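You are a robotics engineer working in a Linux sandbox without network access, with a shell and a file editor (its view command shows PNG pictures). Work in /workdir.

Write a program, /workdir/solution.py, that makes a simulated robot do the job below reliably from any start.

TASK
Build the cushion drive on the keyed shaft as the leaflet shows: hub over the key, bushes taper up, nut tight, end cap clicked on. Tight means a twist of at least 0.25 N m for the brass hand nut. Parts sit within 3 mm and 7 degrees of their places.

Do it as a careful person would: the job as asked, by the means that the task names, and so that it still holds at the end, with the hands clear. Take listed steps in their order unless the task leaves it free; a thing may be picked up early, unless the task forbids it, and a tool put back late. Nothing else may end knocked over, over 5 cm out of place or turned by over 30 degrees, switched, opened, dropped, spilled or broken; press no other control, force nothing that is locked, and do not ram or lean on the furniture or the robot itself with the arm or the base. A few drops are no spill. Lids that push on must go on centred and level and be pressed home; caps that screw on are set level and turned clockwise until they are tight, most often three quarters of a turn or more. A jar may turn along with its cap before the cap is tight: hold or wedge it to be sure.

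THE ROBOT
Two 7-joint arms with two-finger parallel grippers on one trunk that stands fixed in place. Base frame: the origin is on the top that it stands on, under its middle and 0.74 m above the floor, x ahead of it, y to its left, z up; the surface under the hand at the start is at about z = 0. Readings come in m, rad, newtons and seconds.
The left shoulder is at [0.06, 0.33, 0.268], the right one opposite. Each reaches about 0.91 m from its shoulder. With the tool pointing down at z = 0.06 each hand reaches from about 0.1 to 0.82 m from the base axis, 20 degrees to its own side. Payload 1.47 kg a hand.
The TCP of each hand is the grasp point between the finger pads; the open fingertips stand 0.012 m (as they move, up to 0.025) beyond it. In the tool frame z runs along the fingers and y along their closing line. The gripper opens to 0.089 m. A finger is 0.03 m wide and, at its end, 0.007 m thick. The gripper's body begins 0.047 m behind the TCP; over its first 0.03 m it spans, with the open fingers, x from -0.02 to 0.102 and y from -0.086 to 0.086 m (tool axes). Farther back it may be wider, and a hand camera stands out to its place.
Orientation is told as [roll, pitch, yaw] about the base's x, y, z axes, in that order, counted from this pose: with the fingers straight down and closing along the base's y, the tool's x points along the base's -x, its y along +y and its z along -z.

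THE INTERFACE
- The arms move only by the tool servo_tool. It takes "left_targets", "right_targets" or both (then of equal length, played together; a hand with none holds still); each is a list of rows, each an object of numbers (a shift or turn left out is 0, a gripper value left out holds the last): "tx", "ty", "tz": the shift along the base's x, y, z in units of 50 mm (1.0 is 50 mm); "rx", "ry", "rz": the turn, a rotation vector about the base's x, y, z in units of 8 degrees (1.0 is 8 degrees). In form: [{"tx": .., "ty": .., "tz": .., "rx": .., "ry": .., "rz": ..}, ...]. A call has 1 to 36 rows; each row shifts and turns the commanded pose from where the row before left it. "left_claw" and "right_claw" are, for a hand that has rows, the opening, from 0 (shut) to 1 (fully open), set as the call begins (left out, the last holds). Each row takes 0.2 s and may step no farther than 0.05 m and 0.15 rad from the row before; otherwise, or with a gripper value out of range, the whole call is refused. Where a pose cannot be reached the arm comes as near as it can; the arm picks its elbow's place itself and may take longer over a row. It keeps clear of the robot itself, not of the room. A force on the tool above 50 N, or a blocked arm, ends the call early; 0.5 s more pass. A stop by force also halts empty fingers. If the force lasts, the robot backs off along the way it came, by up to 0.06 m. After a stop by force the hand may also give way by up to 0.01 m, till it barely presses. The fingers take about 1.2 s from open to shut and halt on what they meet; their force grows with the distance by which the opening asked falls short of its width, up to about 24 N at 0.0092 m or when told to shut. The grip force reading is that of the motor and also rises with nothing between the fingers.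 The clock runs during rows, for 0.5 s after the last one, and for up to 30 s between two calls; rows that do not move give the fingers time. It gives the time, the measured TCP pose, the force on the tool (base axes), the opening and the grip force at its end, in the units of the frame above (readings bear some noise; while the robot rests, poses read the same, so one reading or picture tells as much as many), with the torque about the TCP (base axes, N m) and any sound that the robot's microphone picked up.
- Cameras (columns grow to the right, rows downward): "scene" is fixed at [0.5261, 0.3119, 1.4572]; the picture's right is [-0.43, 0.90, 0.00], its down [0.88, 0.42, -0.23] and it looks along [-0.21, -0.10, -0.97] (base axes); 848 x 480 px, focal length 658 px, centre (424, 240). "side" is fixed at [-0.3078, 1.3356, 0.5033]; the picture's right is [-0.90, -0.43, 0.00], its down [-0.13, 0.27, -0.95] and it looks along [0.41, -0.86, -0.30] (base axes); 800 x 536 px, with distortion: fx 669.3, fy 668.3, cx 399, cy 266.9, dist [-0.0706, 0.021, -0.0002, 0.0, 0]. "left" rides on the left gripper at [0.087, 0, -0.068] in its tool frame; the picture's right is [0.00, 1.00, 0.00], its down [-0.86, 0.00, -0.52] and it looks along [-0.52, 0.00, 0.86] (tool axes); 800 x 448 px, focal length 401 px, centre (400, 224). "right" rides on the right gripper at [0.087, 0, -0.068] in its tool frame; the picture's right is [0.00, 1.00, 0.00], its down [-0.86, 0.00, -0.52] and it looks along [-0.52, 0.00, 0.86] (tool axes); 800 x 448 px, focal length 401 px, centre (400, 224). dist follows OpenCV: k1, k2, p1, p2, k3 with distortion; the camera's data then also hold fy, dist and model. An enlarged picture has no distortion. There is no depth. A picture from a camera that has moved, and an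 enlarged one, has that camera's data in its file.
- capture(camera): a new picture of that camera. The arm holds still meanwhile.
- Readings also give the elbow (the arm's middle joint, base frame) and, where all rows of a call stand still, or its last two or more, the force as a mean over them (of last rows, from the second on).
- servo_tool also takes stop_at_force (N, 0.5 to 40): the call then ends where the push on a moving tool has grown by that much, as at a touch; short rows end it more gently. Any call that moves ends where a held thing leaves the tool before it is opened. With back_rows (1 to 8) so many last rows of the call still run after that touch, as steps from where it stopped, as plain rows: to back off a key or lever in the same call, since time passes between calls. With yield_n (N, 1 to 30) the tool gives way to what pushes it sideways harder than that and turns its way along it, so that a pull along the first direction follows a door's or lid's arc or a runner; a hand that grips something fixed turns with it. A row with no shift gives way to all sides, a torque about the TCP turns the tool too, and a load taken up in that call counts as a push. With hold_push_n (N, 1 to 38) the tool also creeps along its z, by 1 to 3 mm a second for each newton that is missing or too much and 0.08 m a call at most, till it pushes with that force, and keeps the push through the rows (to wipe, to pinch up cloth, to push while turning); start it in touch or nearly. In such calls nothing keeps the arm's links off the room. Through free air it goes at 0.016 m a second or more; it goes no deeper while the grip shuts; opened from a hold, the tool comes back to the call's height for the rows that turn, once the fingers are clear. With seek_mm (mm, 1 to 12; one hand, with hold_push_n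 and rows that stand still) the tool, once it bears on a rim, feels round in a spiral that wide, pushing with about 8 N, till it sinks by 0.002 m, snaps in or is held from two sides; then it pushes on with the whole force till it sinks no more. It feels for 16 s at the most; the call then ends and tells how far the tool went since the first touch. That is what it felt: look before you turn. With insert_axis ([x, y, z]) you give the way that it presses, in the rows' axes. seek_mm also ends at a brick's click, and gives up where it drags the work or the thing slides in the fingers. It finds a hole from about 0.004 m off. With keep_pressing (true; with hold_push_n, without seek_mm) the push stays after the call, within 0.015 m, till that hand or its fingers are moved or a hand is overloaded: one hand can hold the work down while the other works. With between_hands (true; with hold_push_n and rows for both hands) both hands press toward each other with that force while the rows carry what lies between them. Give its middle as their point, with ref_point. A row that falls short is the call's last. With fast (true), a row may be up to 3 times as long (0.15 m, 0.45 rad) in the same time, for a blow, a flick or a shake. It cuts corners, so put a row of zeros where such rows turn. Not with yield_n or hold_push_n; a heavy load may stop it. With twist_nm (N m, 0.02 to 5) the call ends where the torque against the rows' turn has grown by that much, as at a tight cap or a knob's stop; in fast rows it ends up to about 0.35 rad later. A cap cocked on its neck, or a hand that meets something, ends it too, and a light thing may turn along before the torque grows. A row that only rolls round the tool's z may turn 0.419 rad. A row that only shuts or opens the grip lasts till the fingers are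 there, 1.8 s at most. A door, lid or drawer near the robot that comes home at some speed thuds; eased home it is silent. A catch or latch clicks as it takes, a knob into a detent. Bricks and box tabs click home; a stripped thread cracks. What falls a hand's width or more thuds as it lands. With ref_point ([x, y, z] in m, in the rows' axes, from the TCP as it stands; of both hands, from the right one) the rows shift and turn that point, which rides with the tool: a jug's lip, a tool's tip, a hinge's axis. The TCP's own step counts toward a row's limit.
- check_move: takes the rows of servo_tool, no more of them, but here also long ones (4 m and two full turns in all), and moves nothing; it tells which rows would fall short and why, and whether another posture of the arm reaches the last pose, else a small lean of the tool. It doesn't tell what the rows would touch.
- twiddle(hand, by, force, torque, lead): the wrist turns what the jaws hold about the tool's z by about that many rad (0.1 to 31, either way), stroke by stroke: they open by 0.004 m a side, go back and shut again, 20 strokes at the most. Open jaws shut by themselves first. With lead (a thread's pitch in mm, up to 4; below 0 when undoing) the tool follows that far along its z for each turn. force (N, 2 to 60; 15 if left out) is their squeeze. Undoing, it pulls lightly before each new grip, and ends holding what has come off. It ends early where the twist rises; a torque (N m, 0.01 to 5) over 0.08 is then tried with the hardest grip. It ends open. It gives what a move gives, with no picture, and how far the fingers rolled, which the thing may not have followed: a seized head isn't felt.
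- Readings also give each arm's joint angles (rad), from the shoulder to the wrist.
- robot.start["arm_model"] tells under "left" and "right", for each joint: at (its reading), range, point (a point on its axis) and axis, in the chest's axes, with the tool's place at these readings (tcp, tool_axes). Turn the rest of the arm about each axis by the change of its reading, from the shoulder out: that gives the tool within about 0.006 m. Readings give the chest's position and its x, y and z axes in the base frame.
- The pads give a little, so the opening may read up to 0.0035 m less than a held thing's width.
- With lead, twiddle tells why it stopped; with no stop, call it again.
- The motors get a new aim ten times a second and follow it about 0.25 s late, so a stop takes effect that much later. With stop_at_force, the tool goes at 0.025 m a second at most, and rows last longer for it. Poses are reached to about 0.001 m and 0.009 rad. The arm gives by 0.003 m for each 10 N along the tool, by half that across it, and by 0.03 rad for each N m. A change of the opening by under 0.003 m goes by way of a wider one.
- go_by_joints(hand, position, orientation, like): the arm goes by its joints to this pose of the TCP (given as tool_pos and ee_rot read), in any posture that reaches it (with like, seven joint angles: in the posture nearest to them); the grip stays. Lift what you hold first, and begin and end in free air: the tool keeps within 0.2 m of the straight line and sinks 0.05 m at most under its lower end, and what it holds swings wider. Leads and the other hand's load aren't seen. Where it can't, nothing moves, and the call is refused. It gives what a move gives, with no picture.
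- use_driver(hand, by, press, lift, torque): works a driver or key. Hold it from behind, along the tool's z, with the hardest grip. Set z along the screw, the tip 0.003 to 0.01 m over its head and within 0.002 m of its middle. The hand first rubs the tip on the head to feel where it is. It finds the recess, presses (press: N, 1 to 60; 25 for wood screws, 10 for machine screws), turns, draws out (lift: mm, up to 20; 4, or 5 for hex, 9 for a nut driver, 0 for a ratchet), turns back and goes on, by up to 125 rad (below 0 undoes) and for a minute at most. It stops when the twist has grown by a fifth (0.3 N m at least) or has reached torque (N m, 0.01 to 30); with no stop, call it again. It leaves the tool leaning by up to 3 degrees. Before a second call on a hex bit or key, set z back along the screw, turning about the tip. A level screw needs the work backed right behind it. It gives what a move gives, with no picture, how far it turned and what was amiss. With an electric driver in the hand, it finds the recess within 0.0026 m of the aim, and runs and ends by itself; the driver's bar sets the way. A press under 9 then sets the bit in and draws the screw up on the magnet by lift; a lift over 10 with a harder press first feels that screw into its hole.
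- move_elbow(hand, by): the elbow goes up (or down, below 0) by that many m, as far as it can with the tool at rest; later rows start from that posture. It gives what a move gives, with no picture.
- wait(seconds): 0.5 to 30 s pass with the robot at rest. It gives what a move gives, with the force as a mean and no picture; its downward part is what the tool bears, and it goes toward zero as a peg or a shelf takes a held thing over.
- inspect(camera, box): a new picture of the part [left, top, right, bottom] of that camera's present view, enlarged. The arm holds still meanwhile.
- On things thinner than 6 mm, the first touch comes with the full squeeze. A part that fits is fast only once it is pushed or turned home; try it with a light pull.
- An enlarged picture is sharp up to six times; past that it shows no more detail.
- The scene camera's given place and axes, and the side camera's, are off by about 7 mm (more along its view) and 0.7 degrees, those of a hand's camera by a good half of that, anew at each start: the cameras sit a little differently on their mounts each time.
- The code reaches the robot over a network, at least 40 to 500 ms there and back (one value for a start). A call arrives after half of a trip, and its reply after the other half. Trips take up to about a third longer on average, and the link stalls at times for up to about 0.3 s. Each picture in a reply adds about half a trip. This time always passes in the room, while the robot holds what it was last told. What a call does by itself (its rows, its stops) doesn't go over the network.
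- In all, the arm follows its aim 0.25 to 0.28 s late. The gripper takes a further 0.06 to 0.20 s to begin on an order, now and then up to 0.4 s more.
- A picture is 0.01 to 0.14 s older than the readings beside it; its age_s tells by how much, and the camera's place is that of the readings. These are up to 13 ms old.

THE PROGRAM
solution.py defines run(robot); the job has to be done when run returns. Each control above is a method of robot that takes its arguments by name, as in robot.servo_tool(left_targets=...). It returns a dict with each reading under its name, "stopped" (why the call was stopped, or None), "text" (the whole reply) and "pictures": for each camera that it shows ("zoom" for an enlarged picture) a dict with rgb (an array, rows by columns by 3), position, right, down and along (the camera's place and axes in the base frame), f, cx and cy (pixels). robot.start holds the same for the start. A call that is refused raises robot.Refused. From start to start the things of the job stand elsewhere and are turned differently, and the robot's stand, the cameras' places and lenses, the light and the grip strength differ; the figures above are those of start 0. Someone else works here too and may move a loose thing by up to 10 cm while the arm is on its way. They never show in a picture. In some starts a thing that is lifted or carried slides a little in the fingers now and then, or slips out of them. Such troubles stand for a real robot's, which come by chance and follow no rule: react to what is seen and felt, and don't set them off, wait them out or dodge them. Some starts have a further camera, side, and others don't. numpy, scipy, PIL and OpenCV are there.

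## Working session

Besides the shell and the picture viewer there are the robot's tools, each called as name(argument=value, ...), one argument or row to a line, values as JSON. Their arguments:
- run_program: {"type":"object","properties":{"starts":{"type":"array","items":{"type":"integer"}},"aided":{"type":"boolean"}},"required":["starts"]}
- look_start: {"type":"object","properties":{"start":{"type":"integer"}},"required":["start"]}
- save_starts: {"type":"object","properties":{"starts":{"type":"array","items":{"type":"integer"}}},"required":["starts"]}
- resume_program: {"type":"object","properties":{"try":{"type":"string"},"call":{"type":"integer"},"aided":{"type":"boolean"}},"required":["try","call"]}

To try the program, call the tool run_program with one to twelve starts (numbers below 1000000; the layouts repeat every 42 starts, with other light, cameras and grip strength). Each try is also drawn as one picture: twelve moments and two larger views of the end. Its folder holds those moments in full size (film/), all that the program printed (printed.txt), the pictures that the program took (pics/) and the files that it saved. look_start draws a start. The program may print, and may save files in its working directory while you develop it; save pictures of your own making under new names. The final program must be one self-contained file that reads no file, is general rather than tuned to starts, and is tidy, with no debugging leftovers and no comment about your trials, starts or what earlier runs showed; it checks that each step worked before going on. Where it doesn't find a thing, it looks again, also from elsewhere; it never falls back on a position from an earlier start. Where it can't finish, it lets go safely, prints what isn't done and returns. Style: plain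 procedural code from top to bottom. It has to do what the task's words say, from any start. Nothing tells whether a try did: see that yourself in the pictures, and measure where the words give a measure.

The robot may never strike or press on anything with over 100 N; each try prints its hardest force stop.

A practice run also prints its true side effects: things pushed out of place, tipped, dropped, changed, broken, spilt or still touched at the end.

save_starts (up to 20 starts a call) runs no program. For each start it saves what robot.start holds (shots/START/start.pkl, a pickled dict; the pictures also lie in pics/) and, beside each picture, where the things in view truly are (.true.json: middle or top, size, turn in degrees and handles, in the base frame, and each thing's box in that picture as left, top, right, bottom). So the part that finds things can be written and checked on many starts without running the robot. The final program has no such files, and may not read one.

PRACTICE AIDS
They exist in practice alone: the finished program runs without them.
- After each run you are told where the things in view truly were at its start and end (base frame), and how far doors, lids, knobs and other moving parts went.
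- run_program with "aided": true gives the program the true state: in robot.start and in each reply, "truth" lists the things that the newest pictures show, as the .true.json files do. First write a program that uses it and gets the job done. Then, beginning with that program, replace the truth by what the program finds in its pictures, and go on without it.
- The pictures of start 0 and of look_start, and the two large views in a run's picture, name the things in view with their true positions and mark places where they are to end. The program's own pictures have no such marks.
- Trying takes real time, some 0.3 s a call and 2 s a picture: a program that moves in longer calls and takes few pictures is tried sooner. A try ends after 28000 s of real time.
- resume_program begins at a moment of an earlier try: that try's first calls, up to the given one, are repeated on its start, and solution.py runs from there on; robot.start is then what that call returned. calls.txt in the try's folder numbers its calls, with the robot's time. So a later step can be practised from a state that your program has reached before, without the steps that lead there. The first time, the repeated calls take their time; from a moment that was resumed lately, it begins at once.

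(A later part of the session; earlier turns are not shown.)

```bash
cd /workdir/dev; cat src/50_plan.py
```

```text
# ---------------------------------------------------------------- planning

# The face by which a part is held: its radius and its lowest and highest point, in mm.
FACE = {"hub": (17, 33, 46), "pin": (6, 12, 34.3), "bush": (11, 1, 17), "sleeve": (21, 26, 37),
        "pulley": (26.9, 23.5, 32), "washer": (26, 0.5, 7.5), "spacer": (15.9, 2, 16.5), "nut": (19.6, 4.2, 16.4),
        "cap": (9.5, 1, 13.5)}
# The turn after which a part fits its place again; parts not named fit at any turn.
PERIOD = {"hub": 360, "pulley": 60}
YAWS = np.arange(0, 360, 15)
YAW_TURNS = turn(np.radians(YAWS)[:, None] * UP)
STEEPEST = np.radians(62)
# The arms keep their hands this far from the axes of their stands.
STAND_ROOM = 0.086
# A squat part that has to be turned over is let go this far over the bench, to make room for the fingers.
DROP = 0.005
SIGHT_LINE = np.linspace(CAMERA, [0.025, 0, -0.005], 12)


def nearer_hand(point):
    return "left" if point[1] > 0 else "right"


def grip_width(part):
    return HEIGHT[part["kind"]] if part.get("endwise") else 2 * FACE[part["kind"]][0] * MM


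def holds_of(kind):
    """For each pitch of the tool against a part: the tool's axes, its places in the part's frame and their costs."""
    if kind not in STATE["holds"]:
        radius, low, high = np.array(FACE[kind]) * MM
        line = np.linspace(low, high, 50)[:, None] * UP
        tip, fingers = tip_reach(2 * radius), hand_points(2 * radius + 0.003)
        fingers = fingers[(fingers[:, 1] >= 0) & (fingers[:, 2] > -0.07)]
        tips = grid(0.024, 0.0015, [[0.55, 0, 0], UP]) + UP * (low + high) / 2
        STATE["holds"][kind] = []
        for pitch in np.radians(np.arange(-180, 180, 10)):
            axes = tool_axes(0, pitch)
            local, places = (line - tips[:, None]) @ axes, tips - axes[:, 2] * tip
            touch = (abs(local[..., 0]) < 0.014) & (local[..., 2] < -0.0005) & (local[..., 2] > -0.03)
            length = touch.mean(1) * (high - low)
            enough = min(0.014, high - low)
            fits = length > 0.3 * enough
            fits[fits] = distance_to(make_thing(kind, [0, 0, 0]), fingers @ axes.T + places[fits, None]).min(1) > 0.0011
            costs = 4 * np.maximum(1 - length / enough, 0) ** 2 + length / 0.1 + abs(tips[:, 0]) / 0.02
            STATE["holds"][kind].append((axes, places[fits], costs[fits]))
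    return STATE["holds"][kind]


def squared_up(part):
    """A round part with its frame turned so that y lies level."""
    axis = part["R"][:, 2]
    if part["kind"] in PERIOD:
        return part
    if abs(axis[2]) > 0.9999:
        axis = part["p"] - SHOULDER[nearer_hand(part["p"])]
    return {**part, "R": turn(UP * heading(axis)) @ turn([0, tilt_of(part), 0])}


def likely_holds(part, seat, coaxial):
    """A few holds at each pitch that keep the fingers off the ground at both ends: (least cost, cost, place, axes)."""
    holds, pad = [], corners(*finger_boxes(grip_width(part))[0])
    for axes, places, costs in holds_of(part["kind"]):
        pads, leans, room = pad @ axes.T + places[:, None], [], 1.0
        for thing in (part, seat):
            ups = thing["R"][2] @ YAW_TURNS
            up = ups[(ups @ axes[:, 2]).argmin()]
            leans.append(np.arccos(np.clip(-up @ axes[:, 2], -1, 1)))
            lowest = (EDGES[part["kind"]][:, :3] @ up).min()
            under = np.clip(thing["p"][2] + lowest - floor_at(middle(thing), STATE["things"]), 0, DROP)
            room = np.minimum(room, (pads @ up).min(1) - lowest + under)
        fits = (room > 0.0012) & ((abs(places[:, 0]) < 1e-4) & (axes[2, 2] < -0.999) | (not coaxial))
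        if max(leans) < STEEPEST and fits.any():
            costs = np.where(fits, costs + np.maximum(1 - room / 0.004, 0), np.inf)
            choices = {(costs + places @ (axes[:, 2] * shallow)).argmin()
                       for shallow in (0, 130, [400, 0, 0], [1500, 0, 0], 500 * UP)}
            holds += [(costs[i] + sum(leans), costs[i], places[i], axes) for i in choices]
    return sorted(holds, key=lambda hold: hold[0])


def end_holds(part):
    """Holds across the two ends of a lying part, deep ones and shallow ones, in the same form."""
    holds, line = [], np.array(OUTLINE[part["kind"]]) * MM
    face = min(line[abs(line[:, 1] - end) < 0.5 * MM, 0].max() for end in (0, HEIGHT[part["kind"]]))
    for extra, depth in ((0, min(RADIUS[part["kind"]] - 0.004, 0.008)), (1.5, 0.001), (3, 0.003 - face)):
        for aside in np.arange(-0.012, 0.013, 0.003):
            for yaw in np.radians([90, 82, 98, -90, -82, -98]):
                axes = tool_axes(heading(part["R"][:, 2]) + yaw)
                place = middle(part) + axes @ [aside, 0, depth - tip_reach(grip_width(part))]
                cost = abs(aside) / 0.02 + 3 * abs(np.cos(yaw)) + extra
                holds.append((cost, cost, (place - part["p"]) @ part["R"], part["R"].T @ axes))
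    return sorted(holds, key=lambda hold: hold[0])


def rate_poses(parts, hold, widths, things, wanted):
    """The tool's poses round parts for one hold, with a cost that is endless where the hand doesn't fit."""
    frames = np.vstack([part["R"] @ YAW_TURNS for part in parts])
    places = frames @ hold[0] + np.repeat([part["p"] for part in parts], len(YAWS), 0)
    axes = frames @ hold[1]
    lean = np.arccos(np.clip(-axes[:, 2, 2], -1, 1))
    gaps = np.where((lean < STEEPEST) & (abs(axes[:, 2, 1]) < 0.1), 1.0, 0.0)
    opened = hand_points(widths[-1])
    for foot in SHOULDER.values():
        if np.linalg.norm(parts[0]["p"] - foot) < 0.25:
            away = np.linalg.norm((opened @ axes.transpose(0, 2, 1) + places[:, None] - foot)[..., :2], axis=2)
            gaps *= away.min(1) > STAND_ROOM
    for points, back in ((finger_points(widths[-1]), 0), (hand_points(*widths), 0), (opened, 0.03)):
        fits = gaps > 0.001
        if fits.any():
            gaps[fits] = np.minimum(gaps[fits], clearance(points - UP * back, places[fits], axes[fits], things))
    hidden = clearance(SIGHT_LINE, places, axes, known("shaft")) < 0.012
    return places, axes, np.where(gaps > 0.001, lean + hidden + 2 * np.maximum(1 - gaps / wanted, 0) ** 2, np.inf)


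def rate_reach(hand, places, axes, costs, banned):
    """Add how hard the poses are for an arm to reach; gives the wrist's angles too."""
    costs, wrist = costs.copy(), np.zeros(len(costs))
    for bad_hand, (place, bad_axes) in banned:
        if bad_hand == hand:
            costs[(np.linalg.norm(places - place, axis=1) < 0.03) & (np.sum(axes * bad_axes, (1, 2)) > 2.9)] = np.inf
    reach = np.linalg.norm((places - 0.27 * axes[:, :, 2] - SHOULDER[hand])[:, :2], axis=1)
    fits = np.isfinite(costs) & (reach > 0.13) & (reach < 0.68)
    costs[~fits] = np.inf
    if fits.any():
        places, axes, reach = places[fits], axes[fits], reach[fits]
        joints, room = inverse(hand, places, axes)
        points, pole = forward(hand, joints)[2], known("pole")[0]
        links = np.vstack([np.linspace(points[:, 3], points[:, 4], 10), [points[:, 5]]])
        from_pole = np.linalg.norm(((links - pole["p"]) @ pole["R"])[..., :2], axis=2).min(0)
        links = np.vstack([links, np.linspace(points[:, 5], points[:, 6], 6)[:4]])
        swept = np.vstack([links, links[-5:] - 0.07 * axes[:, :, 2]])
        from_things = np.min([swept[..., 2]] + [distance_to(thing, swept) for thing in STATE["things"]
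                                                if thing["kind"] not in ("stand", "post", "pole")], axis=(0, 1))
        links = np.vstack([links, np.linspace(points[:, 5], places, 6), [places + axes @ CAMERA / 2]])
        from_other = np.linalg.norm((links - SHOULDER[OTHER[hand]])[..., :2], axis=2).min(0)
        clear = (from_pole > 0.11) & (from_other > 0.21) & (from_things > 0.065) & (room > 0.02)
        costs[fits] += (np.where(clear, 0, np.inf)
                        + 0.04 / np.maximum(room, 0.02) + 0.3 * abs(joints[:, 4]) + abs(reach - 0.3) / 2
                        + 10 * np.maximum(0.2 - reach, 0) + 4 * np.maximum(reach - 0.5, 0)
                        + 10 * np.maximum(0.26 - from_other, 0))
        wrist[fits] = joints[:, 6]
    return costs, wrist


def plan_transfer(part, seats, banned=(), coaxial=False):
    """Choose hand, pose and opening for taking a part to one of the seats; None where there is no way."""
    width, others, part = grip_width(part), all_but(part), squared_up(part)
    matched = np.tile((YAWS[:, None] - YAWS) % PERIOD.get(part["kind"], 15) == 0, len(seats))
    openings = [(0, [width, width + 0.014]), (0.6, [width, width + 0.007]), (0.8, np.linspace(width, OPEN, 7))]
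    best = {"cost": np.inf}
    for least, hold_cost, *hold in end_holds(part) if part.get("endwise") else likely_holds(part, seats[0], coaxial):
        if 1.3 * least + 0.4 > best["cost"]:
            break
        puts, put_costs = None, {}
        for extra, widths in openings:
            if least + extra + 0.4 > best["cost"]:
                break
            picks = rate_poses([part], hold, widths, others, 0.007)
            for hand in SHOULDER:
                pick_cost, pick_wrist = rate_reach(hand, *picks, banned)
                if hold_cost + extra + pick_cost.min() >= best["cost"]:
                    continue
                puts = puts or rate_poses(seats, hold, [width, width + 0.006], others, 0.004)
                put_cost, put_wrist = put_costs[hand] = put_costs.get(hand) or rate_reach(hand, *puts, banned)
                costs = np.where(matched, pick_cost[:, None] + put_cost, np.inf) + hold_cost + extra
                costs += 0.15 * abs(pick_wrist[:, None] - put_wrist) + 0.3 * STATE["parked"][hand]
                i, j = np.unravel_index(costs.argmin(), costs.shape)
                if costs[i, j] < best["cost"]:
                    best = {"cost": costs[i, j], "hand": hand, "opening": widths[-1], "seats": seats,
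                            "pick": (picks[0][i], picks[1][i])}
    return best if "hand" in best else None


def plan_put(hand, part, seats, banned):
    """The best seat for the part in a hand and the tool's pose there; None where there is none."""
    (place, axes), width, frame = tool_pose(hand), grip_width(part), part["R"]
    if part["kind"] not in PERIOD and not part.get("endwise"):
        frame = frame @ turn(UP * (heading(axes[:, 1] @ frame) + np.pi / 2))
    hold = (place - part["p"]) @ frame, frame.T @ axes
    nearly = [{**seat, "p": seat["p"] + UP * 0.002} for seat in seats]
    puts = rate_poses(nearly, hold, [width, width + 0.006], all_but(part), 0.004)
    costs, wrist = rate_reach(hand, *puts, banned)
    costs += np.where(np.tile(YAWS % PERIOD.get(part["kind"], 15), len(seats)), np.inf, 0)
    best = (costs + 0.15 * abs(wrist - reading(hand, "joint angles")[6])).argmin()
    return (seats[best // len(YAWS)], (puts[0][best], puts[1][best])) if np.isfinite(costs[best]) else None


def resting_places(part, tilt):
    """Roomy places on the bench, within easy reach of one arm or both, for setting a part down at a tilt."""
    spots = grid(0.52, 0.02) + [0.3, 0, 0]
    spots = spots[abs(spots[:, 0] - 0.32) < 0.17]
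    room = np.min([distance_to(thing, spots + UP * 0.01) for thing in all_but(part)], axis=0)
    worth = np.minimum(room, 0.09) - 0.03 * np.linalg.norm(spots - part["p"], axis=1)
    awkward = [np.maximum(abs(np.linalg.norm(spots - foot, axis=1) - 0.39) - 0.08, 0) for foot in SHOULDER.values()]
    drop = DROP * (part["kind"] != "pin" and abs(tilt - tilt_of(part)) > 0.5)
    yaws = np.radians(np.arange(0, 360, 45 if 0 < tilt < np.pi or part["kind"] == "hub" else 360))
    return [{**resting(part["kind"], spots[best], tilt, yaw, drop), "drop": drop} for yaw in yaws
            for best in {(worth - penalty).argmax() for penalty in (*awkward, sum(awkward))}]


def landed(place):
    return {**place, "p": place["p"] - UP * place.get("drop", 0)}


def resting_tilts(kind):
    """Upright, lying and upside down."""
    return 0, np.radians(97 if kind == "pin" else 90), np.pi


def plan_onward(part, banned=(), stages=1):
    """A plan to the drive; with more stages, else to set the part down upright, or else lying."""
    plan = plan_transfer(part, seats_for(part["kind"]), banned, part["kind"] == "nut")
    for tilt in resting_tilts(part["kind"])[:stages - 1]:
        plan = plan or plan_transfer(part, resting_places(part, tilt), banned)
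    return plan


def plan_by_bench(part, stages, banned):
    """A plan to set a part down at one of the places from which it is easiest to take onward."""
    places = resting_places(part, resting_tilts(part["kind"])[stages - 1])
    if not plan_transfer(part, places, banned):
        return None
    things, STATE["things"] = STATE["things"], all_but(part)
    plans = [plan_onward(landed(place), banned, stages) for place in places]
    STATE["things"], costs = things, np.array([plan["cost"] if plan else np.inf for plan in plans])
    plan = None
    for limit in (costs.min() + 0.8, np.inf):
        good = [place for place, cost in zip(places, costs) if cost < limit]
        plan = plan or (plan_transfer(part, good, banned) if good else None)
    return plan
```

```bash
cd /workdir/dev; cat src/60_job.py src/70_handle.py
```

```text
# ---------------------------------------------------------------- surveying

COUNT = {"pulley": 1, "hub": 1, "washer": 1, "sleeve": 1, "cap": 1, "nut": 1, "spacer": 1, "bush": 6, "pin": 6}
# Camera places for seeing the whole bench: bearing from the shoulder, distance, height and pitch.
SURVEY = [(100, 0.40, 0.38, -10), (55, 0.50, 0.40, -20), (30, 0.38, 0.37, 0), (20, 0.52, 0.42, -25),
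          (-20, 0.52, 0.42, -25), (-50, 0.40, 0.38, -10), (-85, 0.34, 0.38, 0)]
# Camera places round a point, wide and close: side, pitch and distance.
ROUND_ABOUT = [(100, 0, 0.29), (0, -10, 0.31), (-100, 0, 0.29)]
CLOSE_BY = [(90, 0, 0.24), (-90, 0, 0.24)]
PLATE_YAWS = np.radians(np.arange(-90, 90, 6))


def known(kind, seated=None):
    return [thing for thing in STATE["things"]
            if thing["kind"] == kind and seated in (None, thing.get("seated", False))]


def all_but(part):
    return [thing for thing in STATE["things"] if thing is not part]


def seats_for(kind):
    """The free places of the drive for a kind of part."""
    shaft = known("shaft")[0]
    spots, yaw = [shaft["p"]], heading(shaft["R"][:, 0]) * (kind == "hub")
    if kind == "pin":
        spots = [hub["p"] + hub["R"] @ spot for hub in known("hub", True) for spot in level(HOLE_ANGLES) * HOLE_CIRCLE]
    elif kind == "bush":
        spots = [pin["p"] for pin in known("pin", True)]
    elif kind == "pulley":
        bearings = np.array([heading(bush["p"] - shaft["p"]) for bush in known("bush", True)])
        yaw = np.angle(np.exp(6j * (bearings - HOLE_ANGLES[0])).sum()) / 6
    return [{**make_thing(kind, spot * [1, 1, 0] + UP * SEAT[kind], turn(UP * yaw)), "seated": True} for spot in spots
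            if all(np.linalg.norm((spot - part["p"])[:2]) > 0.015 for part in known(kind, True))]


def survey(hand):
    """Pictures of an arm's half of the bench, each time from somewhat other places."""
    views, offset = [], [0, 12, -10][STATE["surveys"].count(hand) % 3]
    STATE["surveys"].append(hand)
    for bearing, distance, height, pitch in SURVEY:
        bearing = OUTWARD[hand] * np.radians(bearing + offset)
        axes = tool_axes(bearing, np.radians(pitch))
        place = SHOULDER[hand] + UP * height - axes @ CAMERA
        if any(travel(hand, (place + level(bearing) * distance * share, axes)) for share in (1, 0.8, 0.6)):
            views.append(look(hand))
    return views


def look_at(hand, point, stations):
    """Pictures of a point from stations: side counted from the arm's bearing, pitch and distance."""
    views = []
    for side, pitch, distance in stations:
        axes = tool_axes(heading(point - SHOULDER[hand]) + np.radians(side), np.radians(pitch))
        if travel(hand, (point - axes @ (CAMERA + distance * unit(np.array([-0.37, 0, 0.93]))), axes)):
            views.append(look(hand))
    return views


def note_wall(shaft):
    """The plate lies square on the bench, and the room's wall stands behind it."""
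    wall = make_thing("wall", shaft["p"], turn(UP * wrap(heading(shaft["R"][:, 0]), np.pi)))
    STATE["things"] = [thing for thing in STATE["things"] if thing["kind"] != "wall"] + [wall]


def find_wall():
    """Before an arm swings out, look for the plate; if need be the hands tip back under their wrists for it."""
    for _ in range(3):
        found = [find_fixture([look(camera)], "shaft", PLATE_YAWS) for camera in STATE["mount"]]
        found = [shaft for shaft in found if shaft and shaft["merit"] > 0.15]
        if found:
            return note_wall(max(found, key=lambda shaft: shaft["merit"]))
        for hand in SHOULDER:
            place, axes = tool_pose(hand)
            tipped = turn([0, 0.2, 0]) @ axes
            move(hand, [(place + 0.27 * (tipped - axes)[:, 2], tipped)])


def find_shaft():
    """Survey the bench till the shaft is found; gives the pictures."""
    views = []
    for _ in range(3):
        views += survey("right") + survey("left")
        shaft = find_fixture(views, "shaft", PLATE_YAWS)
        if shaft:
            STATE["things"].append(shaft)
            note_wall(shaft)
            return views
    raise RuntimeError("the shaft was not found")


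def measure_camera(hand, views):
    """Measure a camera's mount on the shaft's plate; adds its pictures to the views and gives the shaft's pose."""
    shaft = known("shaft")[0]
    for side in (100, 60, 140):
        views += look_at(hand, shaft["p"] + UP * 0.017, [(-side, 0, 0.28), (100 - side, -20, 0.29), (side, 0, 0.28)])
        own = [view for view in views if view["hand"] == hand]
        measured = measure_mount(hand, views_of(own, shaft["p"], 12), shaft)
        if measured:
            return measured
    raise RuntimeError(f"the {hand} camera could not be measured on the plate")


def study_bench():
    """Find the fixtures, measure both cameras' mounts, then find the parts."""
    find_wall()
    views, shaft, square = find_shaft(), known("shaft")[0], heading(known("wall")[0]["R"][:, 0])
    others = [find_fixture(views, "rack", np.radians(np.arange(-90, 90, 3))),
              find_fixture(views, "leaflet", square + np.radians(np.arange(-30, 30, 3)), np.radians(30))]
    others = [thing for thing in others if thing]
    STATE["things"] += others
    left, right = measure_camera("left", views), measure_camera("right", views)
    shaft.update(left, p=(left["p"] + right["p"]) / 2)
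    shaft.update(face_the_key(views_of(views, shaft["p"], 6), shaft))
    for thing in others:
        thing.update(refine(views, thing, ON_BENCH, widths=(4, 3, 2, 1.5)))
    for kind, count in COUNT.items():
        STATE["things"] += best_parts(fit_on_bench(views, kind, count, STATE["things"]), STATE["things"])[:count]
    for hub in known("hub"):
        hub.update(face_the_key(views_of(views, hub["p"]), hub))


def misses(part):
    """How often a part was looked or reached for in vain at this place."""
    return sum(np.linalg.norm(middle(part) - place) < 0.008 for place in STATE["misses"])


def likeliest(parts):
    """The best of several sightings with its worth, which each miss at that place lessens."""
    return max([(part["merit"] * 0.8 ** misses(part), part) for part in parts], key=lambda pair: pair[0],
               default=(0.0, None))


def sightings_on_things(views, kind, near):
    """Poses of a part that has come to rest on the things near a place, or on its own seat."""
    things = STATE["things"]
    carriers = [thing for thing in things if thing["kind"] in ("shaft", "rack", *HOLES)
                and distance_to(thing, near * [1, 1, 0]) < 0.1 and tilt_of(thing) < 0.1]
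    parts = best_parts([pose for carrier in carriers for pose in fit_perched(views, kind, carrier, things)], things)
    if kind == STATE["step"] and any(carrier["kind"] == "shaft" for carrier in carriers):
        nearest = views_of(views, known("shaft")[0]["p"] + UP * 0.05, 3)
        parts += [fit_on_seat(nearest, seat, things) for seat in seats_for(kind)]
    return [part for part in parts if part["merit"] > 0.25]


def find_again(kind, near):
    """Look for a missing part: round the place where it was last, round the drive, then over the whole bench."""
    hand, things, views, parts = nearer_hand(near), STATE["things"], [], []
    for place, enough in ((near, 0.34), (known("shaft")[0]["p"], 0.3), (hand, 0.3), (OTHER[hand], 0.0)):
        close = not isinstance(place, str)
        taken = look_at(hand, place * [1, 1, 0] + UP * 0.02, ROUND_ABOUT) if close else survey(place)
        views += [search_view(view, kind, things) for view in taken]
        if not views:
            continue
        parts += best_parts(fit_on_bench(views, kind, COUNT[kind] - len(known(kind)), things), things)
        if close and likeliest(parts)[0] < 0.5:
            parts += sightings_on_things(views, kind, place)
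        worth, part = likeliest(parts)
        if worth > enough:
            things.append(face_the_key(views_of(views, part["p"]), part) if kind == "hub" else part)
            return


def lose(part):
    """A part is not where it was thought to be: forget it and look for it."""
    STATE["things"] = all_but(part)
    STATE["misses"].append(middle(part))
    find_again(part["kind"], part["p"])


# ---------------------------------------------------------------- handling

def aligned(tool, part, seat):
    """The tool's pose that brings the held part to a seat by the smallest turn."""
    rotation = Rotation.align_vectors(seat["R"][:, 2], part["R"][:, 2])[0].as_matrix()
    if part["kind"] in PERIOD:
        twist = heading(seat["R"][:, 0]) - heading(rotation @ part["R"][:, 0])
        rotation = turn(UP * wrap(twist, np.radians(PERIOD[part["kind"]]))) @ rotation
    return seat["p"] + rotation @ (tool[0] - part["p"]), rotation @ tool[1]


def holding(hand, part):
    return -0.005 < reading(hand, "width") - grip_width(part) < 0.002


def inspect_part(hand, part):
    """Measure a part from close by, and which way round it is; tells whether it is there."""
    views, kind, blockers = [look(hand)], part["kind"], things_near(all_but(part), part["p"])
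    standing, spot, others = abs(part["R"][2, 2]) > 0.999, middle(part) * [1, 1, 0], []
    if not standing:
        views = [search_view(views[0], kind, blockers)]
    seen = polish(views, sweep(views, part, grid(0.003, 0.0005), blockers), ON_BENCH, blockers)
    if standing or kind in SQUAT:
        others.append(fit_standing(views, kind, spot, all_but(part)))
    if kind in SQUAT and seen["merit"] < SQUAT_SURE:
        others.append(fit_fallen(views, kind, spot, all_but(part)))
    if not standing and kind not in EITHER_WAY:
        others.append(polish(views, sweep(views, flipped(part), grid(0.005, 0.0005), blockers), ON_BENCH, blockers))
    seen = max([seen, *others], key=lambda pose: pose["merit"] + 0.04 * (pose is seen))
    if seen["merit"] > 0.3:
        part.update(face_the_key(views, seen) if kind == "hub" else seen)
    return seen["merit"] > 0.3


def choose_plan(part, banned, aside=False):
    """A plan straight to the drive, or else to a place on the bench where the part is easier to take."""
    part["endwise"], tilts = False, resting_tilts(part["kind"])
    plan = None if aside else plan_onward(part, banned)
    for stages, tilt in enumerate(tilts, 1):
        if aside:
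            plan = plan or plan_transfer(part, resting_places(part, tilt), banned)
        else:
            plan = plan or plan_by_bench(part, stages, banned)
    if plan is None and abs(tilt_of(part) - tilts[1]) < 0.2:
        part["endwise"] = True
        plan = plan_transfer(part, resting_places(part, tilts[1]), banned)
    return plan


def in_the_way(part, banned):
    """A loose neighbour without which the part could be taken."""
    things = STATE["things"]
    loose = [thing for thing in things_near(all_but(part), part["p"], 0.2)
             if thing["kind"] in COUNT and not thing.get("seated")]
    for other in sorted(loose, key=lambda thing: np.linalg.norm(thing["p"] - part["p"])):
        STATE["things"] = all_but(other)
        plan, STATE["things"] = choose_plan(part, banned), things
        if plan:
            return other
    return None


def draw_out(part):
    """Where the fingers can't get round a part, draw it toward open room under the shut fingertips."""
    hand, others, ways = nearer_hand(part["p"]), all_but(part), 0.035 * level(np.radians(YAWS))
    way = ways[np.mean([np.min([distance_to(thing, middle(part) + ways * share) for thing in others], axis=0)
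                        for share in (0.5, 1)], axis=0).argmax()]
    skin = EDGES[part["kind"]][:, :3] @ part["R"].T + part["p"]
    tops = skin[skin[:, 2] > skin[:, 2].max() - 0.0007]
    tops = np.vstack([tops.mean(0), tops[::1 + len(tops) // 12]])
    places = np.repeat(tops + UP * tip_reach(0), len(YAWS), 0)
    axes = np.tile(YAW_TURNS @ DOWN, (len(tops), 1, 1))
    gaps = np.min([clearance(hand_points(0), places + way * share, axes, others) for share in (0, 0.5, 1)], axis=0)
    costs = abs(axes[:, :, 1] @ unit(way)) + np.linalg.norm(places - places[0], axis=1) / 0.02
    costs = rate_reach(hand, places, axes, np.where(gaps > 0.001, costs, np.inf), ())[0]
    place, axes = places[costs.argmin()], axes[costs.argmin()]
    if np.isfinite(costs.min()) and travel(hand, raised((place, axes), 0.07), 0):
        ease_to(hand, raised((place, axes), 0.004), 0.001)
        move(hand, [raised(STATE["aim"][hand], -0.007)], stop_at_force=3)
        if STATE["reading"]["stopped"]:
            move(hand, [(STATE["aim"][hand][0] + way, axes)], speed=0.02, hold_push_n=4)
        move(hand, [raised(STATE["aim"][hand], 0.07)], speed=0.1)


def approach(part, aside):
    """Plan, go over the part and measure it, till the plan stands; None where there is none for now."""
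    banned = []
    for _ in range(10):
        plan = choose_plan(part, banned, aside)
        if plan is None:
            other = not aside and in_the_way(part, banned)
            if other:
                return transfer(other, aside=True)
            if misses(part):
                draw_out(part)
            return lose(part)
        hand, pick, before = plan["hand"], plan["pick"], dict(part)
        if travel(hand, backed(pick, 0.07), plan["opening"]):
            if not inspect_part(hand, part) and not misses(part):
                return lose(part)
            plan["pick"] = aligned(pick, before, part)
            if np.linalg.norm(plan["pick"][0] - pick[0]) > 0.004 or np.sum(plan["pick"][1] * pick[1]) < 2.99:
                continue
            if within_reach(hand, plan["pick"]):
                return plan
        banned.append((hand, pick))
    return None


def grasp(plan, part):
    """Close the fingers on a part and lift it; tells whether they hold it."""
    hand, pick = plan["hand"], plan["pick"]
    move(hand, [backed(pick, 0.02)], speed=0.1)
    if ease_to(hand, pick, 0.001) or np.linalg.norm(reading(hand, "tool_pos") - pick[0]) < 0.004:
        set_fingers(hand, 0)
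        if holding(hand, part):
            place, axes = tool_pose(hand)
            across = axes[:, 1]
            if not part["endwise"]:
                part["R"] = turn(np.cross(across, part["R"][:, 2]) * (across @ part["R"][:, 2])) @ part["R"]
            part["p"] = part["p"] + across * ((place - middle(part)) @ across)
            STATE["held"][hand] = part
            rises = [seat["p"][2] + hover_over(seat) - part["p"][2] for seat in plan["seats"]
                     if np.linalg.norm((seat["p"] - part["p"])[:2]) < 0.008]
            lifted = raised(pick, max([0.012 * (plan["opening"] < OPEN), *rises]))
            move(hand, [lifted, backed(lifted, 0.04)], speed=0.1)
            return True
    set_fingers(hand, plan["opening"])
    move(hand, [backed(pick, 0.07)], speed=0.1)
    return False


def carry(hand, part, goal):
    """Carry the held part low and slowly to a pose of the tool; tells whether it got there."""
    (place, axes), things = tool_pose(hand), all_but(part)
    skin = (EDGES[part["kind"]][::3, :3] @ part["R"].T + part["p"] - place) @ axes
    points = np.vstack([hand_points(grip_width(part)), skin])
    lowest = max(0.04 - (points @ axes.T)[:, 2].min(), wrist_height(axes), wrist_height(goal[1]))
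    heights = np.arange(lowest, 0.36, 0.03)
    rising = [raised((place, axes), least=height) for height in heights]
    headroom = np.minimum.accumulate(clearance(points, *map(np.array, zip(*rising)), things))
    way = find_way(hand, goal, heights[headroom > min(headroom[0], 0) - 0.002], points, things, 0.015, detours=True)
    return bool(way) and move(hand, lowered([(place, axes), *way, goal], points, things, 0.018)[1:], speed=0.15)


def measure_held(view, part):
    """Measure how a part lies in the fingers; tells whether it lies about as it was taken."""
    axes, pivot, blockers = view["tool"][1], middle(part), known("shaft")
    still = refine([view], part, np.array([0.001, 0.0003, 0, 0, 0, 0.02]), blockers, axes, (4, 3, 2, 1.5, 1))
    # Seen end-on, a part shows neither its tilt nor its depth in the fingers.
    sideways = abs(unit(camera_of(view)[0] - pivot) @ part["R"][:, 2]) < 0.92
    slid = [{**part, "p": pivot + rotation @ (part["p"] - pivot), "R": rotation @ part["R"]}
            for rotation in turn(grid(0.52 * sideways, 0.087, [axes[:, 1]]))]
    slid += [] if part["kind"] in EITHER_WAY else [flipped(part)]
    slid = [sweep([view], pose, grid(0.009, 0.00075, axes.T[::2][:1 + sideways]), blockers) for pose in slid]
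    play = np.array([0.002, 0.0003, 0.002 * sideways, 0.003, 0.05 * sideways, 0.02])
    slid = [refine([view], pose, play, blockers, axes)
            for pose in sorted(slid, key=lambda pose: -np.nansum(match([view], pose, blockers)))[:3]]
    # The farther a part would have had to slide and turn, the better the picture has to bear that out.
    merits = [max(merit([view], still, blockers), 0.15)]
    merits += [merit([view], pose, blockers) - 0.05 - 8 * np.linalg.norm(middle(pose) - pivot)
               - 0.2 * np.linalg.norm(np.cross(pose["R"][:, 2], part["R"][:, 2])) for pose in slid]
    before = dict(part)
    part.update([still, *slid][np.argmax(merits)], merit=max(merits))
    return np.linalg.norm(part["p"] - before["p"]) < 0.004 and part["R"][:, 2] @ before["R"][:, 2] > 0.997


def follow_hub(views):
    """The hub has some play on the key: turn it, with its pins and bushes, as the pictures show."""
    group = [part for kind in ("hub", "pin", "bush") for part in known(kind, True)]
    centre, turns = group[0]["p"], turn(grid(0.12, 0.005, [UP]))
    total = np.zeros(len(turns))
    for view in views:
        for part in group:
            points, _, normals = visible_edges(view, part, things_near(all_but(part), centre, 0.1))
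            if len(points):
                total += edge_strength(view, project(view, centre + (points - centre) @ turns.transpose(0, 2, 1)),
                                       normals).sum(1)
    rotation = turns[total.argmax()]
    for part in group:
        part.update(p=centre + rotation @ (part["p"] - centre), R=rotation @ part["R"])


def measure_seat(view, held, seat):
    """Measure the hub under a pin, or the pin under a bush, once more; gives the seat anew."""
    if not seat.get("seated") or held["kind"] not in ("pin", "bush"):
        return seat
    follow_hub([view])
    under = min(known("hub" if held["kind"] == "pin" else "pin", True),
                key=lambda thing: np.linalg.norm(thing["p"] - seat["p"]))
    play = np.array([0.0002, 0.0002, 0, 0, 0, 0.03] if held["kind"] == "pin" else [0.0005, 0.0005, 0, 0, 0, 0])
    under.update(refine([view], under, play, things_near(all_but(under), held["p"]), widths=(3, 2, 1.5, 1)))
    return min(seats_for(held["kind"]), key=lambda other: np.linalg.norm(other["p"] - seat["p"]))


def entry_over(seat):
    """How far over its seat a part first has to fit."""
    return ENTRY[seat["kind"]] - seat["p"][2] if seat.get("seated") else 0.008


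def hover_over(seat):
    """How far over its seat a part is carried."""
    on_shaft = seat.get("seated") and COUNT[seat["kind"]] == 1
    return HEIGHT["shaft"] + 0.012 - seat["p"][2] if on_shaft else entry_over(seat) + 0.018


def lower(hand, part, height, force=8):
    """Lower the held part straight down till its foot is at a height or it bears."""
    move(hand, [raised(STATE["aim"][hand], height - part["p"][2])], stop_at_force=force)


def insert(hand, part, seat):
    """Lower the held part onto its seat, feeling for the way in where it bears; tells whether it is down."""
    place, axes = tool_pose(hand)
    ready = raised(aligned((place, axes), part, seat), entry_over(seat) + 0.0035)
    if hover_over(seat) > entry_over(seat) + 0.025:
        move(hand, [raised(ready, hover_over(seat) - entry_over(seat) - 0.01)], speed=0.05)
    ease_to(hand, ready, 0.0004, (part["p"] - place) @ axes)
    if not holding(hand, part) or part["p"][2] > seat["p"][2] + entry_over(seat) + 0.006:
        return False
    lower(hand, part, seat["p"][2] - 0.003)
    for spiral in (2, 4) if seat.get("seated") else ():
        if holding(hand, part) and part["p"][2] > seat["p"][2] + 0.003:
            move(hand, [STATE["aim"][hand]], hold_push_n=12, seek_mm=spiral, insert_axis=[0, 0, -1])
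    off = part["p"] - seat["p"]
    return holding(hand, part) and off[2] < 0.003 and np.linalg.norm(off[:2]) < 0.006


def release(hand):
    """Open the fingers as far as there is room, and draw them off upward."""
    part, (place, axes) = STATE["held"].pop(hand), tool_pose(hand)
    widths = grip_width(part) + np.array([0.006, 0.010, 0.014, 0.020])
    gaps = np.hstack([clearance(finger_points(width), place[None], axes[None], all_but(part)) for width in widths])
    move(hand, [(place, axes)], width=widths[gaps >= min(gaps[0] - 0.001, 0.005)][-1])
    move(hand, [raised(STATE["aim"][hand], 0.075)], speed=0.1)


def deliver(hand, part, seats):
    """Bring the held part to one of the seats and leave it there; tells whether that worked."""
    banned = []
    for _ in range(5):
        choice = holding(hand, part) and plan_put(hand, part, seats, banned)
        if not choice:
            break
        seat, put = choice
        if not carry(hand, part, raised(put, hover_over(seat))):
            banned.append((hand, put))
            continue
        view = look(hand)
        if not measure_held(view, part):
            continue
        seat = measure_seat(view, part, seat)
        if insert(hand, part, seat):
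            release(hand)
            part.update(landed(seat), merit=0.4)
            return True
        if holding(hand, part):
            move(hand, [raised(put, hover_over(seat))], speed=0.05)
    return False


def put_down(hand, part):
    """Free the hand of a part that can't be fitted now; tells whether it was set down at a known place."""
    if any(deliver(hand, part, resting_places(part, tilt)) for tilt in resting_tilts(part["kind"])):
        return True
    if holding(hand, part):
        lower(hand, part, 0.0, force=5)
    release(hand)
    return False


def check_seated(hand, part):
    """Look whether a part sits home; one that is caught higher up counts as loose, one that is gone is sought."""
    views = [look(hand)]
    if part["kind"] in ("pin", "bush"):
        follow_hub(views)
    seen = fit_on_seat(views, part, all_but(part))
    if seen["merit"] < 0.25 or not seen["seated"]:
        seen = fit_on_seat(views + look_at(hand, middle(part), CLOSE_BY), part, all_but(part))
    part.update(seen)
    if seen["merit"] < 0.2:
        lose(part)


def transfer(part, aside=False):
    """Make one attempt to bring a part to the drive, or to set it aside."""
    part["attempts"] = part.get("attempts", 0) + 1
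    plan = approach(part, aside)
    if plan is None:
        return
    hand = plan["hand"]
    if not grasp(plan, part):
        lose(part)
    elif deliver(hand, part, plan["seats"]):
        if part.get("seated"):
            check_seated(hand, part)
    elif not put_down(hand, part):
        lose(part)


# ---------------------------------------------------------------- the job

TIGHT, PITCH = 0.3, 1.5
# The height of the nut's foot when it is screwed down on the spacer.
NUT_DOWN = 0.099


def busy_hand():
    return "right" if STATE["parked"]["left"] else "left"


def next_part(kind):
    """The loose part to take next: awkward ones first, while there is room on the hub, then the nearest."""
    return min(known(kind, False), key=lambda part: (
        (part.get("attempts", 0) + misses(part)) // 2, tilt_of(part) < 0.1 and part["p"][2] < 0.02,
        np.linalg.norm(part["p"] - SHOULDER[nearer_hand(part["p"])]) > 0.17,
        np.linalg.norm(part["p"] - SHOULDER[busy_hand()])))


def fit_all(kind):
    """Bring all parts of a kind to their seats."""
    STATE["step"], searches = kind, 0
    for _ in range(2 * COUNT[kind] + 8):
        if known(kind, False):
            transfer(next_part(kind))
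        elif len(known(kind)) < COUNT[kind] and searches < 3:
            searches += 1
            find_again(kind, known("shaft")[0]["p"] + level(2.1 * searches) * 0.12)
    if len(known(kind, True)) < COUNT[kind]:
        raise RuntimeError(f"a {kind} could not be {'fitted' if known(kind, False) else 'found'}")


def measure_bushes():
    """Measure all bushes anew, so that the pulley's holes meet them; any that isn't home is fitted again."""
    views = look_at(busy_hand(), known("shaft")[0]["p"] + UP * 0.05, CLOSE_BY)
    follow_hub(views)
    for bush in known("bush", True):
        seen = fit_on_seat(views, bush, all_but(bush))
        if seen["merit"] > 0.25:
            bush.update(seen)
    fit_all("bush")


def over_shaft(hand, height, width):
    """The tool upright on the shaft's axis, its fingertips at a height."""
    place = known("shaft")[0]["p"] + UP * (height + tip_reach(width))
    return place, tool_axes(heading(place - SHOULDER[hand]))


def measure_height(hand, part):
    """Look from over the shaft how high a part sits on it."""
    if not travel(hand, over_shaft(hand, 0.16, 0.054), 0.054):
        raise RuntimeError("the shaft is out of reach")
    views = [look(hand)]
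    part["p"] = known("shaft")[0]["p"] + UP * part["p"][2]
    part["p"] = sweep(views, part, grid(0.012, 0.0002, [UP]))["p"]
    return part["p"][2]


def try_twist(hand):
    """Grip the nut and turn on in small steps; gives the twist that it bears with the hand at rest."""
    set_fingers(hand, 0)
    for _ in range(20):
        place, axes = STATE["aim"][hand]
        move(hand, [(place, turn(-UP * 0.008) @ axes)])
        twist = abs(reading(hand, "moment")[2])
        if twist > TIGHT:
            break
    set_fingers(hand, 0.054)
    return twist


def tighten_nut():
    """Screw the nut down till it is on the spacer and the wrist measures the twist."""
    hand, nut = busy_hand(), known("nut")[0]
    for _ in range(6):
        pose = over_shaft(hand, measure_height(hand, nut) + 0.005, grip_width(nut))
        if ease_to(hand, pose, 0.0006):
            stopped = call("twiddle", hand=hand, by=22, torque=TIGHT + 0.05, lead=PITCH)["stopped"]
            settle(hand, pose, exact=False)
            twist = try_twist(hand) if stopped else 0.0
            if twist > TIGHT and measure_height(hand, nut) < NUT_DOWN + 0.003:
                return twist
    raise RuntimeError("the nut did not come tight")


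def press_cap():
    """Press on the cap with the shut fingers, unless it has snapped on already."""
    hand, cap = busy_hand(), known("cap")[0]
    for force in (10, 20, 30):
        if not STATE["snapped"]:
            top = measure_height(hand, cap) + HEIGHT["cap"]
            set_fingers(hand, 0)
            move(hand, [over_shaft(hand, top - 0.015, 0)], stop_at_force=force)
            move(hand, [raised(STATE["aim"][hand], 0.03)], speed=0.05)
    if not STATE["snapped"]:
        raise RuntimeError("the cap was not heard to click")


def let_go():
    """Set down what is still held, and take both hands away."""
    for hand, part in list(STATE["held"].items()):
        put_down(hand, part)
    for hand in SHOULDER:
        if not STATE["parked"][hand] and not park(hand):
            move(hand, [raised(STATE["aim"][hand], least=0.3)])


def begin(robot):
    STATE.update(robot=robot, reading=robot.start, held={}, holds={}, misses=[], surveys=[], snapped=False,
                 step=None, parked={"left": False, "right": False}, barred={"left": [], "right": []})
    STATE["aim"] = {hand: tool_pose(hand) for hand in SHOULDER}
    STATE["things"] = [make_thing("stand", foot) for foot in SHOULDER.values()]
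    STATE["things"] += [make_thing("post", [0, 0, 0]), make_thing("pole", [-0.012, 0, 0.11], turn([0, -0.22, 0]))]


def run(robot):
    begin(robot)
    left_to_do = list(SEAT)
    try:
        study_bench()
        for kind in SEAT:
            if kind == "pulley":
                measure_bushes()
            fit_all(kind)
            if kind == "nut":
                print(f"The nut is tight: {tighten_nut():.2f} N m.")
            if kind == "cap":
                press_cap()
            left_to_do.remove(kind)
        print("The drive is built.")
    except Exception as trouble:
        print(f"Not done: {', '.join(left_to_do)}; {trouble}.")
    let_go()
```

```bash
cd /workdir/dev; cat src/40_arm.py
```

```text
# ---------------------------------------------------------------- moving

DOWN, AT_ZERO = np.diag([1.0, -1.0, -1.0]), np.diag([-1.0, 1.0, -1.0])
CAMERA = np.array([0.087, 0.0, -0.068])
OPEN, SAFE_HEIGHT = 0.089, 0.21
# How far the arm gives for each newton, along the tool's axes.
GIVE = np.array([0.00015, 0.00015, 0.0003])
# The steps in which a way by the joints is checked.
JOINT_STEP = np.array([0.05] * 6 + [0.13])
OTHER = {"left": "right", "right": "left"}
OUTWARD = {"left": 1, "right": -1}


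def call(name, **arguments):
    """Use one of the robot's controls and keep its readings; a held part goes along with its hand."""
    reply = getattr(STATE["robot"], name)(**arguments)
    if "left_tool_pos" in reply:
        before = {hand: tool_pose(hand) for hand in SHOULDER}
        STATE["reading"] = reply
        for hand, part in STATE["held"].items():
            part.update(carried(part, before[hand], tool_pose(hand)))
    for sound in re.findall("snap|pop", str(reply.get("heard"))):
        STATE["snapped"] = sound == "snap" and STATE["step"] == "cap"
    return reply


def carried(part, before, after):
    """Where a held part is after the tool has gone from one pose to another."""
    rotation = after[1] @ before[1].T
    return {**part, "p": after[0] + rotation @ (part["p"] - before[0]), "R": rotation @ part["R"]}


def reading(hand, name):
    return np.array(STATE["reading"][f"{hand}_{name}"])


def tool_pose(hand):
    return reading(hand, "tool_pos"), Rotation.from_euler("xyz", reading(hand, "ee_rot")).as_matrix() @ AT_ZERO


def tool_axes(yaw, pitch=0.0):
    """Fingers down, the camera's side toward a heading, pitched about the closing line."""
    return turn(UP * yaw) @ turn([0, pitch, 0]) @ DOWN


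def raised(pose, by=0.0, least=0.0):
    place = pose[0] + UP * by
    return place + UP * max(least - place[2], 0), pose[1]


def backed(pose, by):
    return pose[0] - pose[1][:, 2] * by, pose[1]


def look(camera):
    """A picture from a camera, once the arms have come to rest."""
    call("wait", seconds=0.5)
    picture, hand = call("capture", camera=camera)["pictures"][camera], "right" if camera == "right" else "left"
    return make_view(picture, camera, tool_pose(hand), reading(hand, "width"))


def forward(hand, joints):
    """Tool places and axes, joint points and joint axes for rows of joint angles."""
    model, chest = STATE["robot"].start["arm_model"][hand], np.array(STATE["reading"]["chest position"])
    rotation, shift, points, axes = np.tile(np.eye(3), (len(joints), 1, 1)), chest, [], []
    for angle, point, axis in zip((joints - model["at"]).T, np.array(model["point"]), unit(np.array(model["axis"]))):
        points.append(rotation @ point + shift)
        axes.append(rotation @ axis)
        rotation = rotation @ turn(angle[:, None] * axis)
        shift = points[-1] - rotation @ point
    return (rotation @ model["tcp"] + shift, rotation @ np.array(model["tool_axes"]).T,
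            np.stack(points, 1), np.stack(axes, 1))


def inverse(hand, places, axes, near=None):
    """Elbow-up joint angles for rows of tool poses, and how far each stays inside the joints' ranges."""
    low, high = np.array(STATE["robot"].start["arm_model"][hand]["range"]).T
    joints = np.tile([0, -0.2, 0, 1.4, 0, 1.6, 0] if near is None else near, (len(places), 1))
    if near is None:
        senses = np.sign(forward(hand, joints[:1])[3][0, :, 2])
        bearing = heading(places - 0.27 * axes[:, :, 2] - SHOULDER[hand])
        joints[:, 0] = senses[0] * bearing
        joints[:, 6] = senses[6] * wrap(heading(np.cross(UP, axes[:, :, 1])) - bearing)
    ease = np.array([1, 1, 0.3, 1, 1, 1, 1])
    for _ in range(25):
        now, now_axes, points, spins = forward(hand, joints)
        error = np.hstack([places - now, 0.3 * turn_between(now_axes, axes)])
        if abs(error).max() < 1e-4:
            break
        slopes = np.concatenate([np.cross(spins, now[:, None] - points), 0.3 * spins], 2) * ease[:, None]
        damped = slopes.transpose(0, 2, 1) @ slopes + 1e-3 * np.eye(6)
        step = (slopes @ np.linalg.solve(damped, error[..., None]))[..., 0] * ease
        step /= np.maximum(abs(step).max(1, keepdims=True) / 0.4, 1)
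        joints = np.clip(joints + step, low - 0.2, high + 0.2)
    room = np.minimum(joints - low, high - joints).min(1)
    return joints, np.where(abs(error).max(1) < 0.001, room, -1.0)


def joints_for(hand, pose, near=None):
    joints, room = inverse(hand, pose[0][None], pose[1][None], near)
    return joints[0] if room[0] > (0 if near is None else -1) else None


def box_points(low, high, spacing):
    """Points on the faces of a box."""
    ticks = [np.linspace(a, b, 1 + int(np.ceil((b - a) / spacing))) for a, b in zip(low, high)]
    points = np.stack(np.meshgrid(*ticks), -1).reshape(-1, 3)
    return points[box_distance(points, low, high) > -1e-9]


def finger_points(width):
    return np.vstack([box_points(*box, spacing * MM) for box, spacing in zip(finger_boxes(width), (5, 7, 10, 12) * 2)])


BODY_POINTS = np.vstack([box_points(*box, spacing * MM) for box, spacing in zip(BODY, (10, 25, 14, 14, 16, 34))])


def hand_points(*widths):
    """Points on the hand in the tool frame, with the fingers at each of these openings."""
    return np.vstack([BODY_POINTS] + [finger_points(width) for width in widths])


def bounds(thing):
    """The low and the high corner of a box round a thing, in the base frame."""
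    kind = thing["kind"]
    ends = [corners(*BOXES[kind])] if kind in BOXES else []
    if kind in OUTLINE:
        ends.append(corners([-RADIUS[kind], -RADIUS[kind], 0], [RADIUS[kind], RADIUS[kind], HEIGHT[kind]]))
    ends = np.vstack(ends) @ thing["R"].T + thing["p"]
    return ends.min(0), ends.max(0)


def clearance(points, places, axes, things):
    """For rows of tool poses: the least distance of points on the tool from the things and the bench top."""
    points = points @ axes.transpose(0, 2, 1) + places[:, None]
    gap = points[..., 2].min(1) + 0.002
    points = points.reshape(-1, 3)
    for thing in things:
        low, high = bounds(thing)
        near = np.nonzero(np.all((points > low - 0.03) & (points < high + 0.03), axis=1))[0]
        np.minimum.at(gap, near * len(gap) // len(points), distance_to(thing, points[near]))
    return gap


def settle(hand, goal, exact=True):
    """Note where the arm is now aimed; tells whether it got to the goal without a stop."""
    place, axes = tool_pose(hand)
    arrived = (np.linalg.norm(place - goal[0]) < 0.008 and np.linalg.norm(turn_between(axes, goal[1])) < 0.035
               and not STATE["reading"]["stopped"])
    force = reading(hand, "force")
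    give = axes @ (GIVE * (force @ axes)) * (np.linalg.norm(force) > 4)
    STATE["aim"][hand] = goal if arrived and exact else (place - give, axes)
    return arrived


def rows_through(hand, poses, speed):
    """Rows of the servo that lead straight from pose to pose."""
    (place, axes), rows = STATE["aim"][hand], []
    for goal, goal_axes in poses:
        shift, spin = goal - place, turn_between(axes, goal_axes)
        count = int(np.ceil(max(np.linalg.norm(shift) / (0.2 * speed), np.linalg.norm(spin) / 0.14, 1)))
        row = np.r_[shift / 0.05, np.degrees(spin) / 8] / count
        rows += [dict(zip(("tx", "ty", "tz", "rx", "ry", "rz"), row.tolist()))] * count
        place, axes = goal, goal_axes
    return rows


def within_reach(hand, pose):
    """Whether the arm would get from here to a pose, give or take a little."""
    text = call("check_move", **{hand + "_targets": rows_through(hand, [pose], 0.2)})["text"]
    return all(float(metres) < 0.0025 for metres in re.findall(r"short by ([\d.]+) m", text))


def move(hand, poses, speed=0.2, width=None, **options):
    """Move the tool straight from pose to pose; tells whether it got to the last."""
    rows = rows_through(hand, poses, speed)
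    if width is not None:
        options[hand + "_claw"] = float(min(width / OPEN, 1))
    for first in range(0, len(rows), 36):
        if call("servo_tool", **{hand + "_targets": rows[first:first + 36]}, **options)["stopped"]:
            break
    return settle(hand, poses[-1], "hold_push_n" not in options)


def ease_to(hand, goal, tolerance, point=0 * UP):
    """Go gently to a pose, aiming off till a point of the tool is in place; tells whether nothing was in the way."""
    aim = goal
    for _ in range(4):
        if not move(hand, [aim], stop_at_force=7):
            return False
        place, axes = tool_pose(hand)
        miss = goal[0] - place + (goal[1] - axes) @ point
        if np.linalg.norm(miss * [1, 1, 0.5]) < tolerance:
            break
        aim = (aim[0] + miss, aim[1])
    return True


def set_fingers(hand, width):
    move(hand, [STATE["aim"][hand]], width=width)
    return reading(hand, "width")


def swing(hand, *stations):
    """The tool's places and axes on the straight way through sets of joint angles."""
    legs = [np.linspace(first, last, 2 + int((abs(last - first) / JOINT_STEP).max()))[1:]
            for first, last in zip(stations, stations[1:])]
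    return forward(hand, np.vstack([stations[0], *legs]))[:2]


def ways_to(hand, goal, height, detours):
    """Ways by the joints from over here to over a goal: the straight one and, if asked, some by a point aside."""
    first = joints_for(hand, raised(tool_pose(hand), least=height), reading(hand, "joint angles"))
    last = joints_for(hand, raised(goal, least=height))
    if first is None or last is None:
        return []
    points = []
    if detours:
        place, axes = forward(hand, (first + last)[None] / 2)[:2]
        shifts = np.repeat(grid(0.18, 0.06), 3, 0)
        turns = turn(np.resize([0, 1.1, -1.1], (len(shifts), 1)) * UP)
        points, room = inverse(hand, place + shifts, turns @ axes, (first + last) / 2)
        points = points[(room > 0.1) & (points[:, 3] < 2.8)]
    return [swing(hand, first, last)] + [swing(hand, first, point, last) for point in points]


def way_length(way):
    """How long a way is. Turning and height count too, and what leads over the drive counts many times."""
    places, axes = way
    steps = np.linalg.norm(np.diff(places[:, :2], axis=0), axis=1)
    for shaft in known("shaft"):
        away = np.linalg.norm(((places[1:] + places[:-1]) / 2 - shaft["p"])[:, :2], axis=1)
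        steps *= 1 + 8 * ramp(away, 0.08, 0.04)
    turning = np.linalg.norm(turn_between(axes[:-1], axes[1:]), axis=1).sum()
    return steps.sum() + 0.08 * turning + 0.3 * places[:, 2].min()


def keeps_clear(way, points, things, margin):
    """Whether a way keeps a margin from the things or, near its ends, most of the room that there is."""
    places, axes = way
    gaps = clearance(points, places[[0, -1]], axes[[0, -1]], things)
    near_ends = gaps - 0.3 * abs(gaps) + 0.1 * np.linalg.norm(places[:, None] - places[[0, -1]], axis=2)
    least = np.minimum(near_ends.min(1), margin)
    return all(np.all(clearance(points[::step], places, axes, things) >= least) for step in (9, 1))


def find_way(hand, goal, heights, points, things, margin, detours):
    """The poses of the shortest clear way from over here to over a goal; None where there is none."""
    ways = (way for height in heights for way in ways_to(hand, goal, height, detours))
    for way in sorted(ways, key=way_length) if detours else ways:
        if keeps_clear(way, points, things, margin):
            return list(zip(*way))
    return None


def wrist_height(axes):
    """The height of the TCP at which the arm's wrist, which hangs low on a leaning tool, passes over the shaft."""
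    return HEIGHT["shaft"] + 0.065 + 0.247 * axes[..., 2, 2] + 0.076 * np.hypot(axes[..., 0, 2], axes[..., 1, 2])


def lowered(way, points, things, margin):
    """A way let down toward the bench wherever nothing stands under it."""
    places, axes = map(np.array, zip(*way))
    heights, free = places[:, 2].copy(), np.r_[False, np.ones(len(way) - 2, bool), False]
    for drop in np.arange(0.01, 0.2, 0.01):
        sunk = places - UP * drop
        free &= (clearance(points, sunk, axes, things) > margin) & (clearance(points, sunk, axes, []) > 0.04)
        free &= sunk[:, 2] > wrist_height(axes)
        heights[free] = sunk[free, 2]
    heights = ndimage.maximum_filter1d(heights, 3)
    heights = (heights - 0.03 * abs(np.subtract.outer(*[np.arange(len(way))] * 2))).max(1)
    return list(zip(places * [1, 1, 0] + UP * np.minimum(heights, places[:, 2])[:, None], axes))


def go_by_joints(hand, way):
    """Swing to the end of a way by the joints; where the robot refuses that, the servo follows the way."""
    place, axes = way[-1]
    angles = Rotation.from_matrix(axes @ AT_ZERO).as_euler("xyz")
    joints = inverse(hand, place[None], axes[None])[0][0]
    try:
        call("go_by_joints", hand=hand, position=place.tolist(), orientation=angles.tolist(), like=joints.tolist())
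    except STATE["robot"].Refused:
        return move(hand, way)
    return settle(hand, way[-1], exact=False)


def travel(hand, pose, width=OPEN):
    """Bring an empty hand to a pose, over all that stands on the bench; the other hand makes way."""
    points, things = hand_points(width), STATE["things"]
    if (clearance(points, pose[0][None], pose[1][None], things)[0] < 0
            or any(np.linalg.norm(pose[0] - place) < 0.05 for place in STATE["barred"][hand])):
        return False
    search = hand, pose, np.arange(SAFE_HEIGHT, 0.4, 0.02), points, things, 0.03
    straight = find_way(*search, detours=False)
    way = straight or find_way(*search, detours=True)
    if not way:
        return False
    if STATE["parked"][OTHER[hand]] is False:
        park(OTHER[hand])
    STATE["parked"][hand] = False
    if way[0][0][2] > reading(hand, "tool_pos")[2] + 0.005:
        move(hand, way[:1])
    if not (go_by_joints if straight else move)(hand, way):
        if STATE["reading"]["stopped"]:
            STATE["barred"][hand].append(pose[0])
        return False
    if way[-1][0][2] > pose[0][2] + 0.001 or abs(reading(hand, "width") - width) > 0.004:
        return move(hand, [pose], width=width)
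    return True


def park(hand):
    """Swing an arm out to its own side, as far as there is room."""
    STATE["parked"][OTHER[hand]], other = True, STATE["parked"][OTHER[hand]]
    bearings = OUTWARD[hand] * np.radians([90, 60, 30, 0, -30])
    arrived = any(travel(hand, (SHOULDER[hand] + level(bearing) * distance + UP * 0.42, tool_axes(bearing)))
                  for bearing, distance in zip(bearings, (0.44, 0.3, 0.25, 0.24, 0.24)))
    STATE["parked"].update({hand: arrived, OTHER[hand]: other})
    return arrived
```

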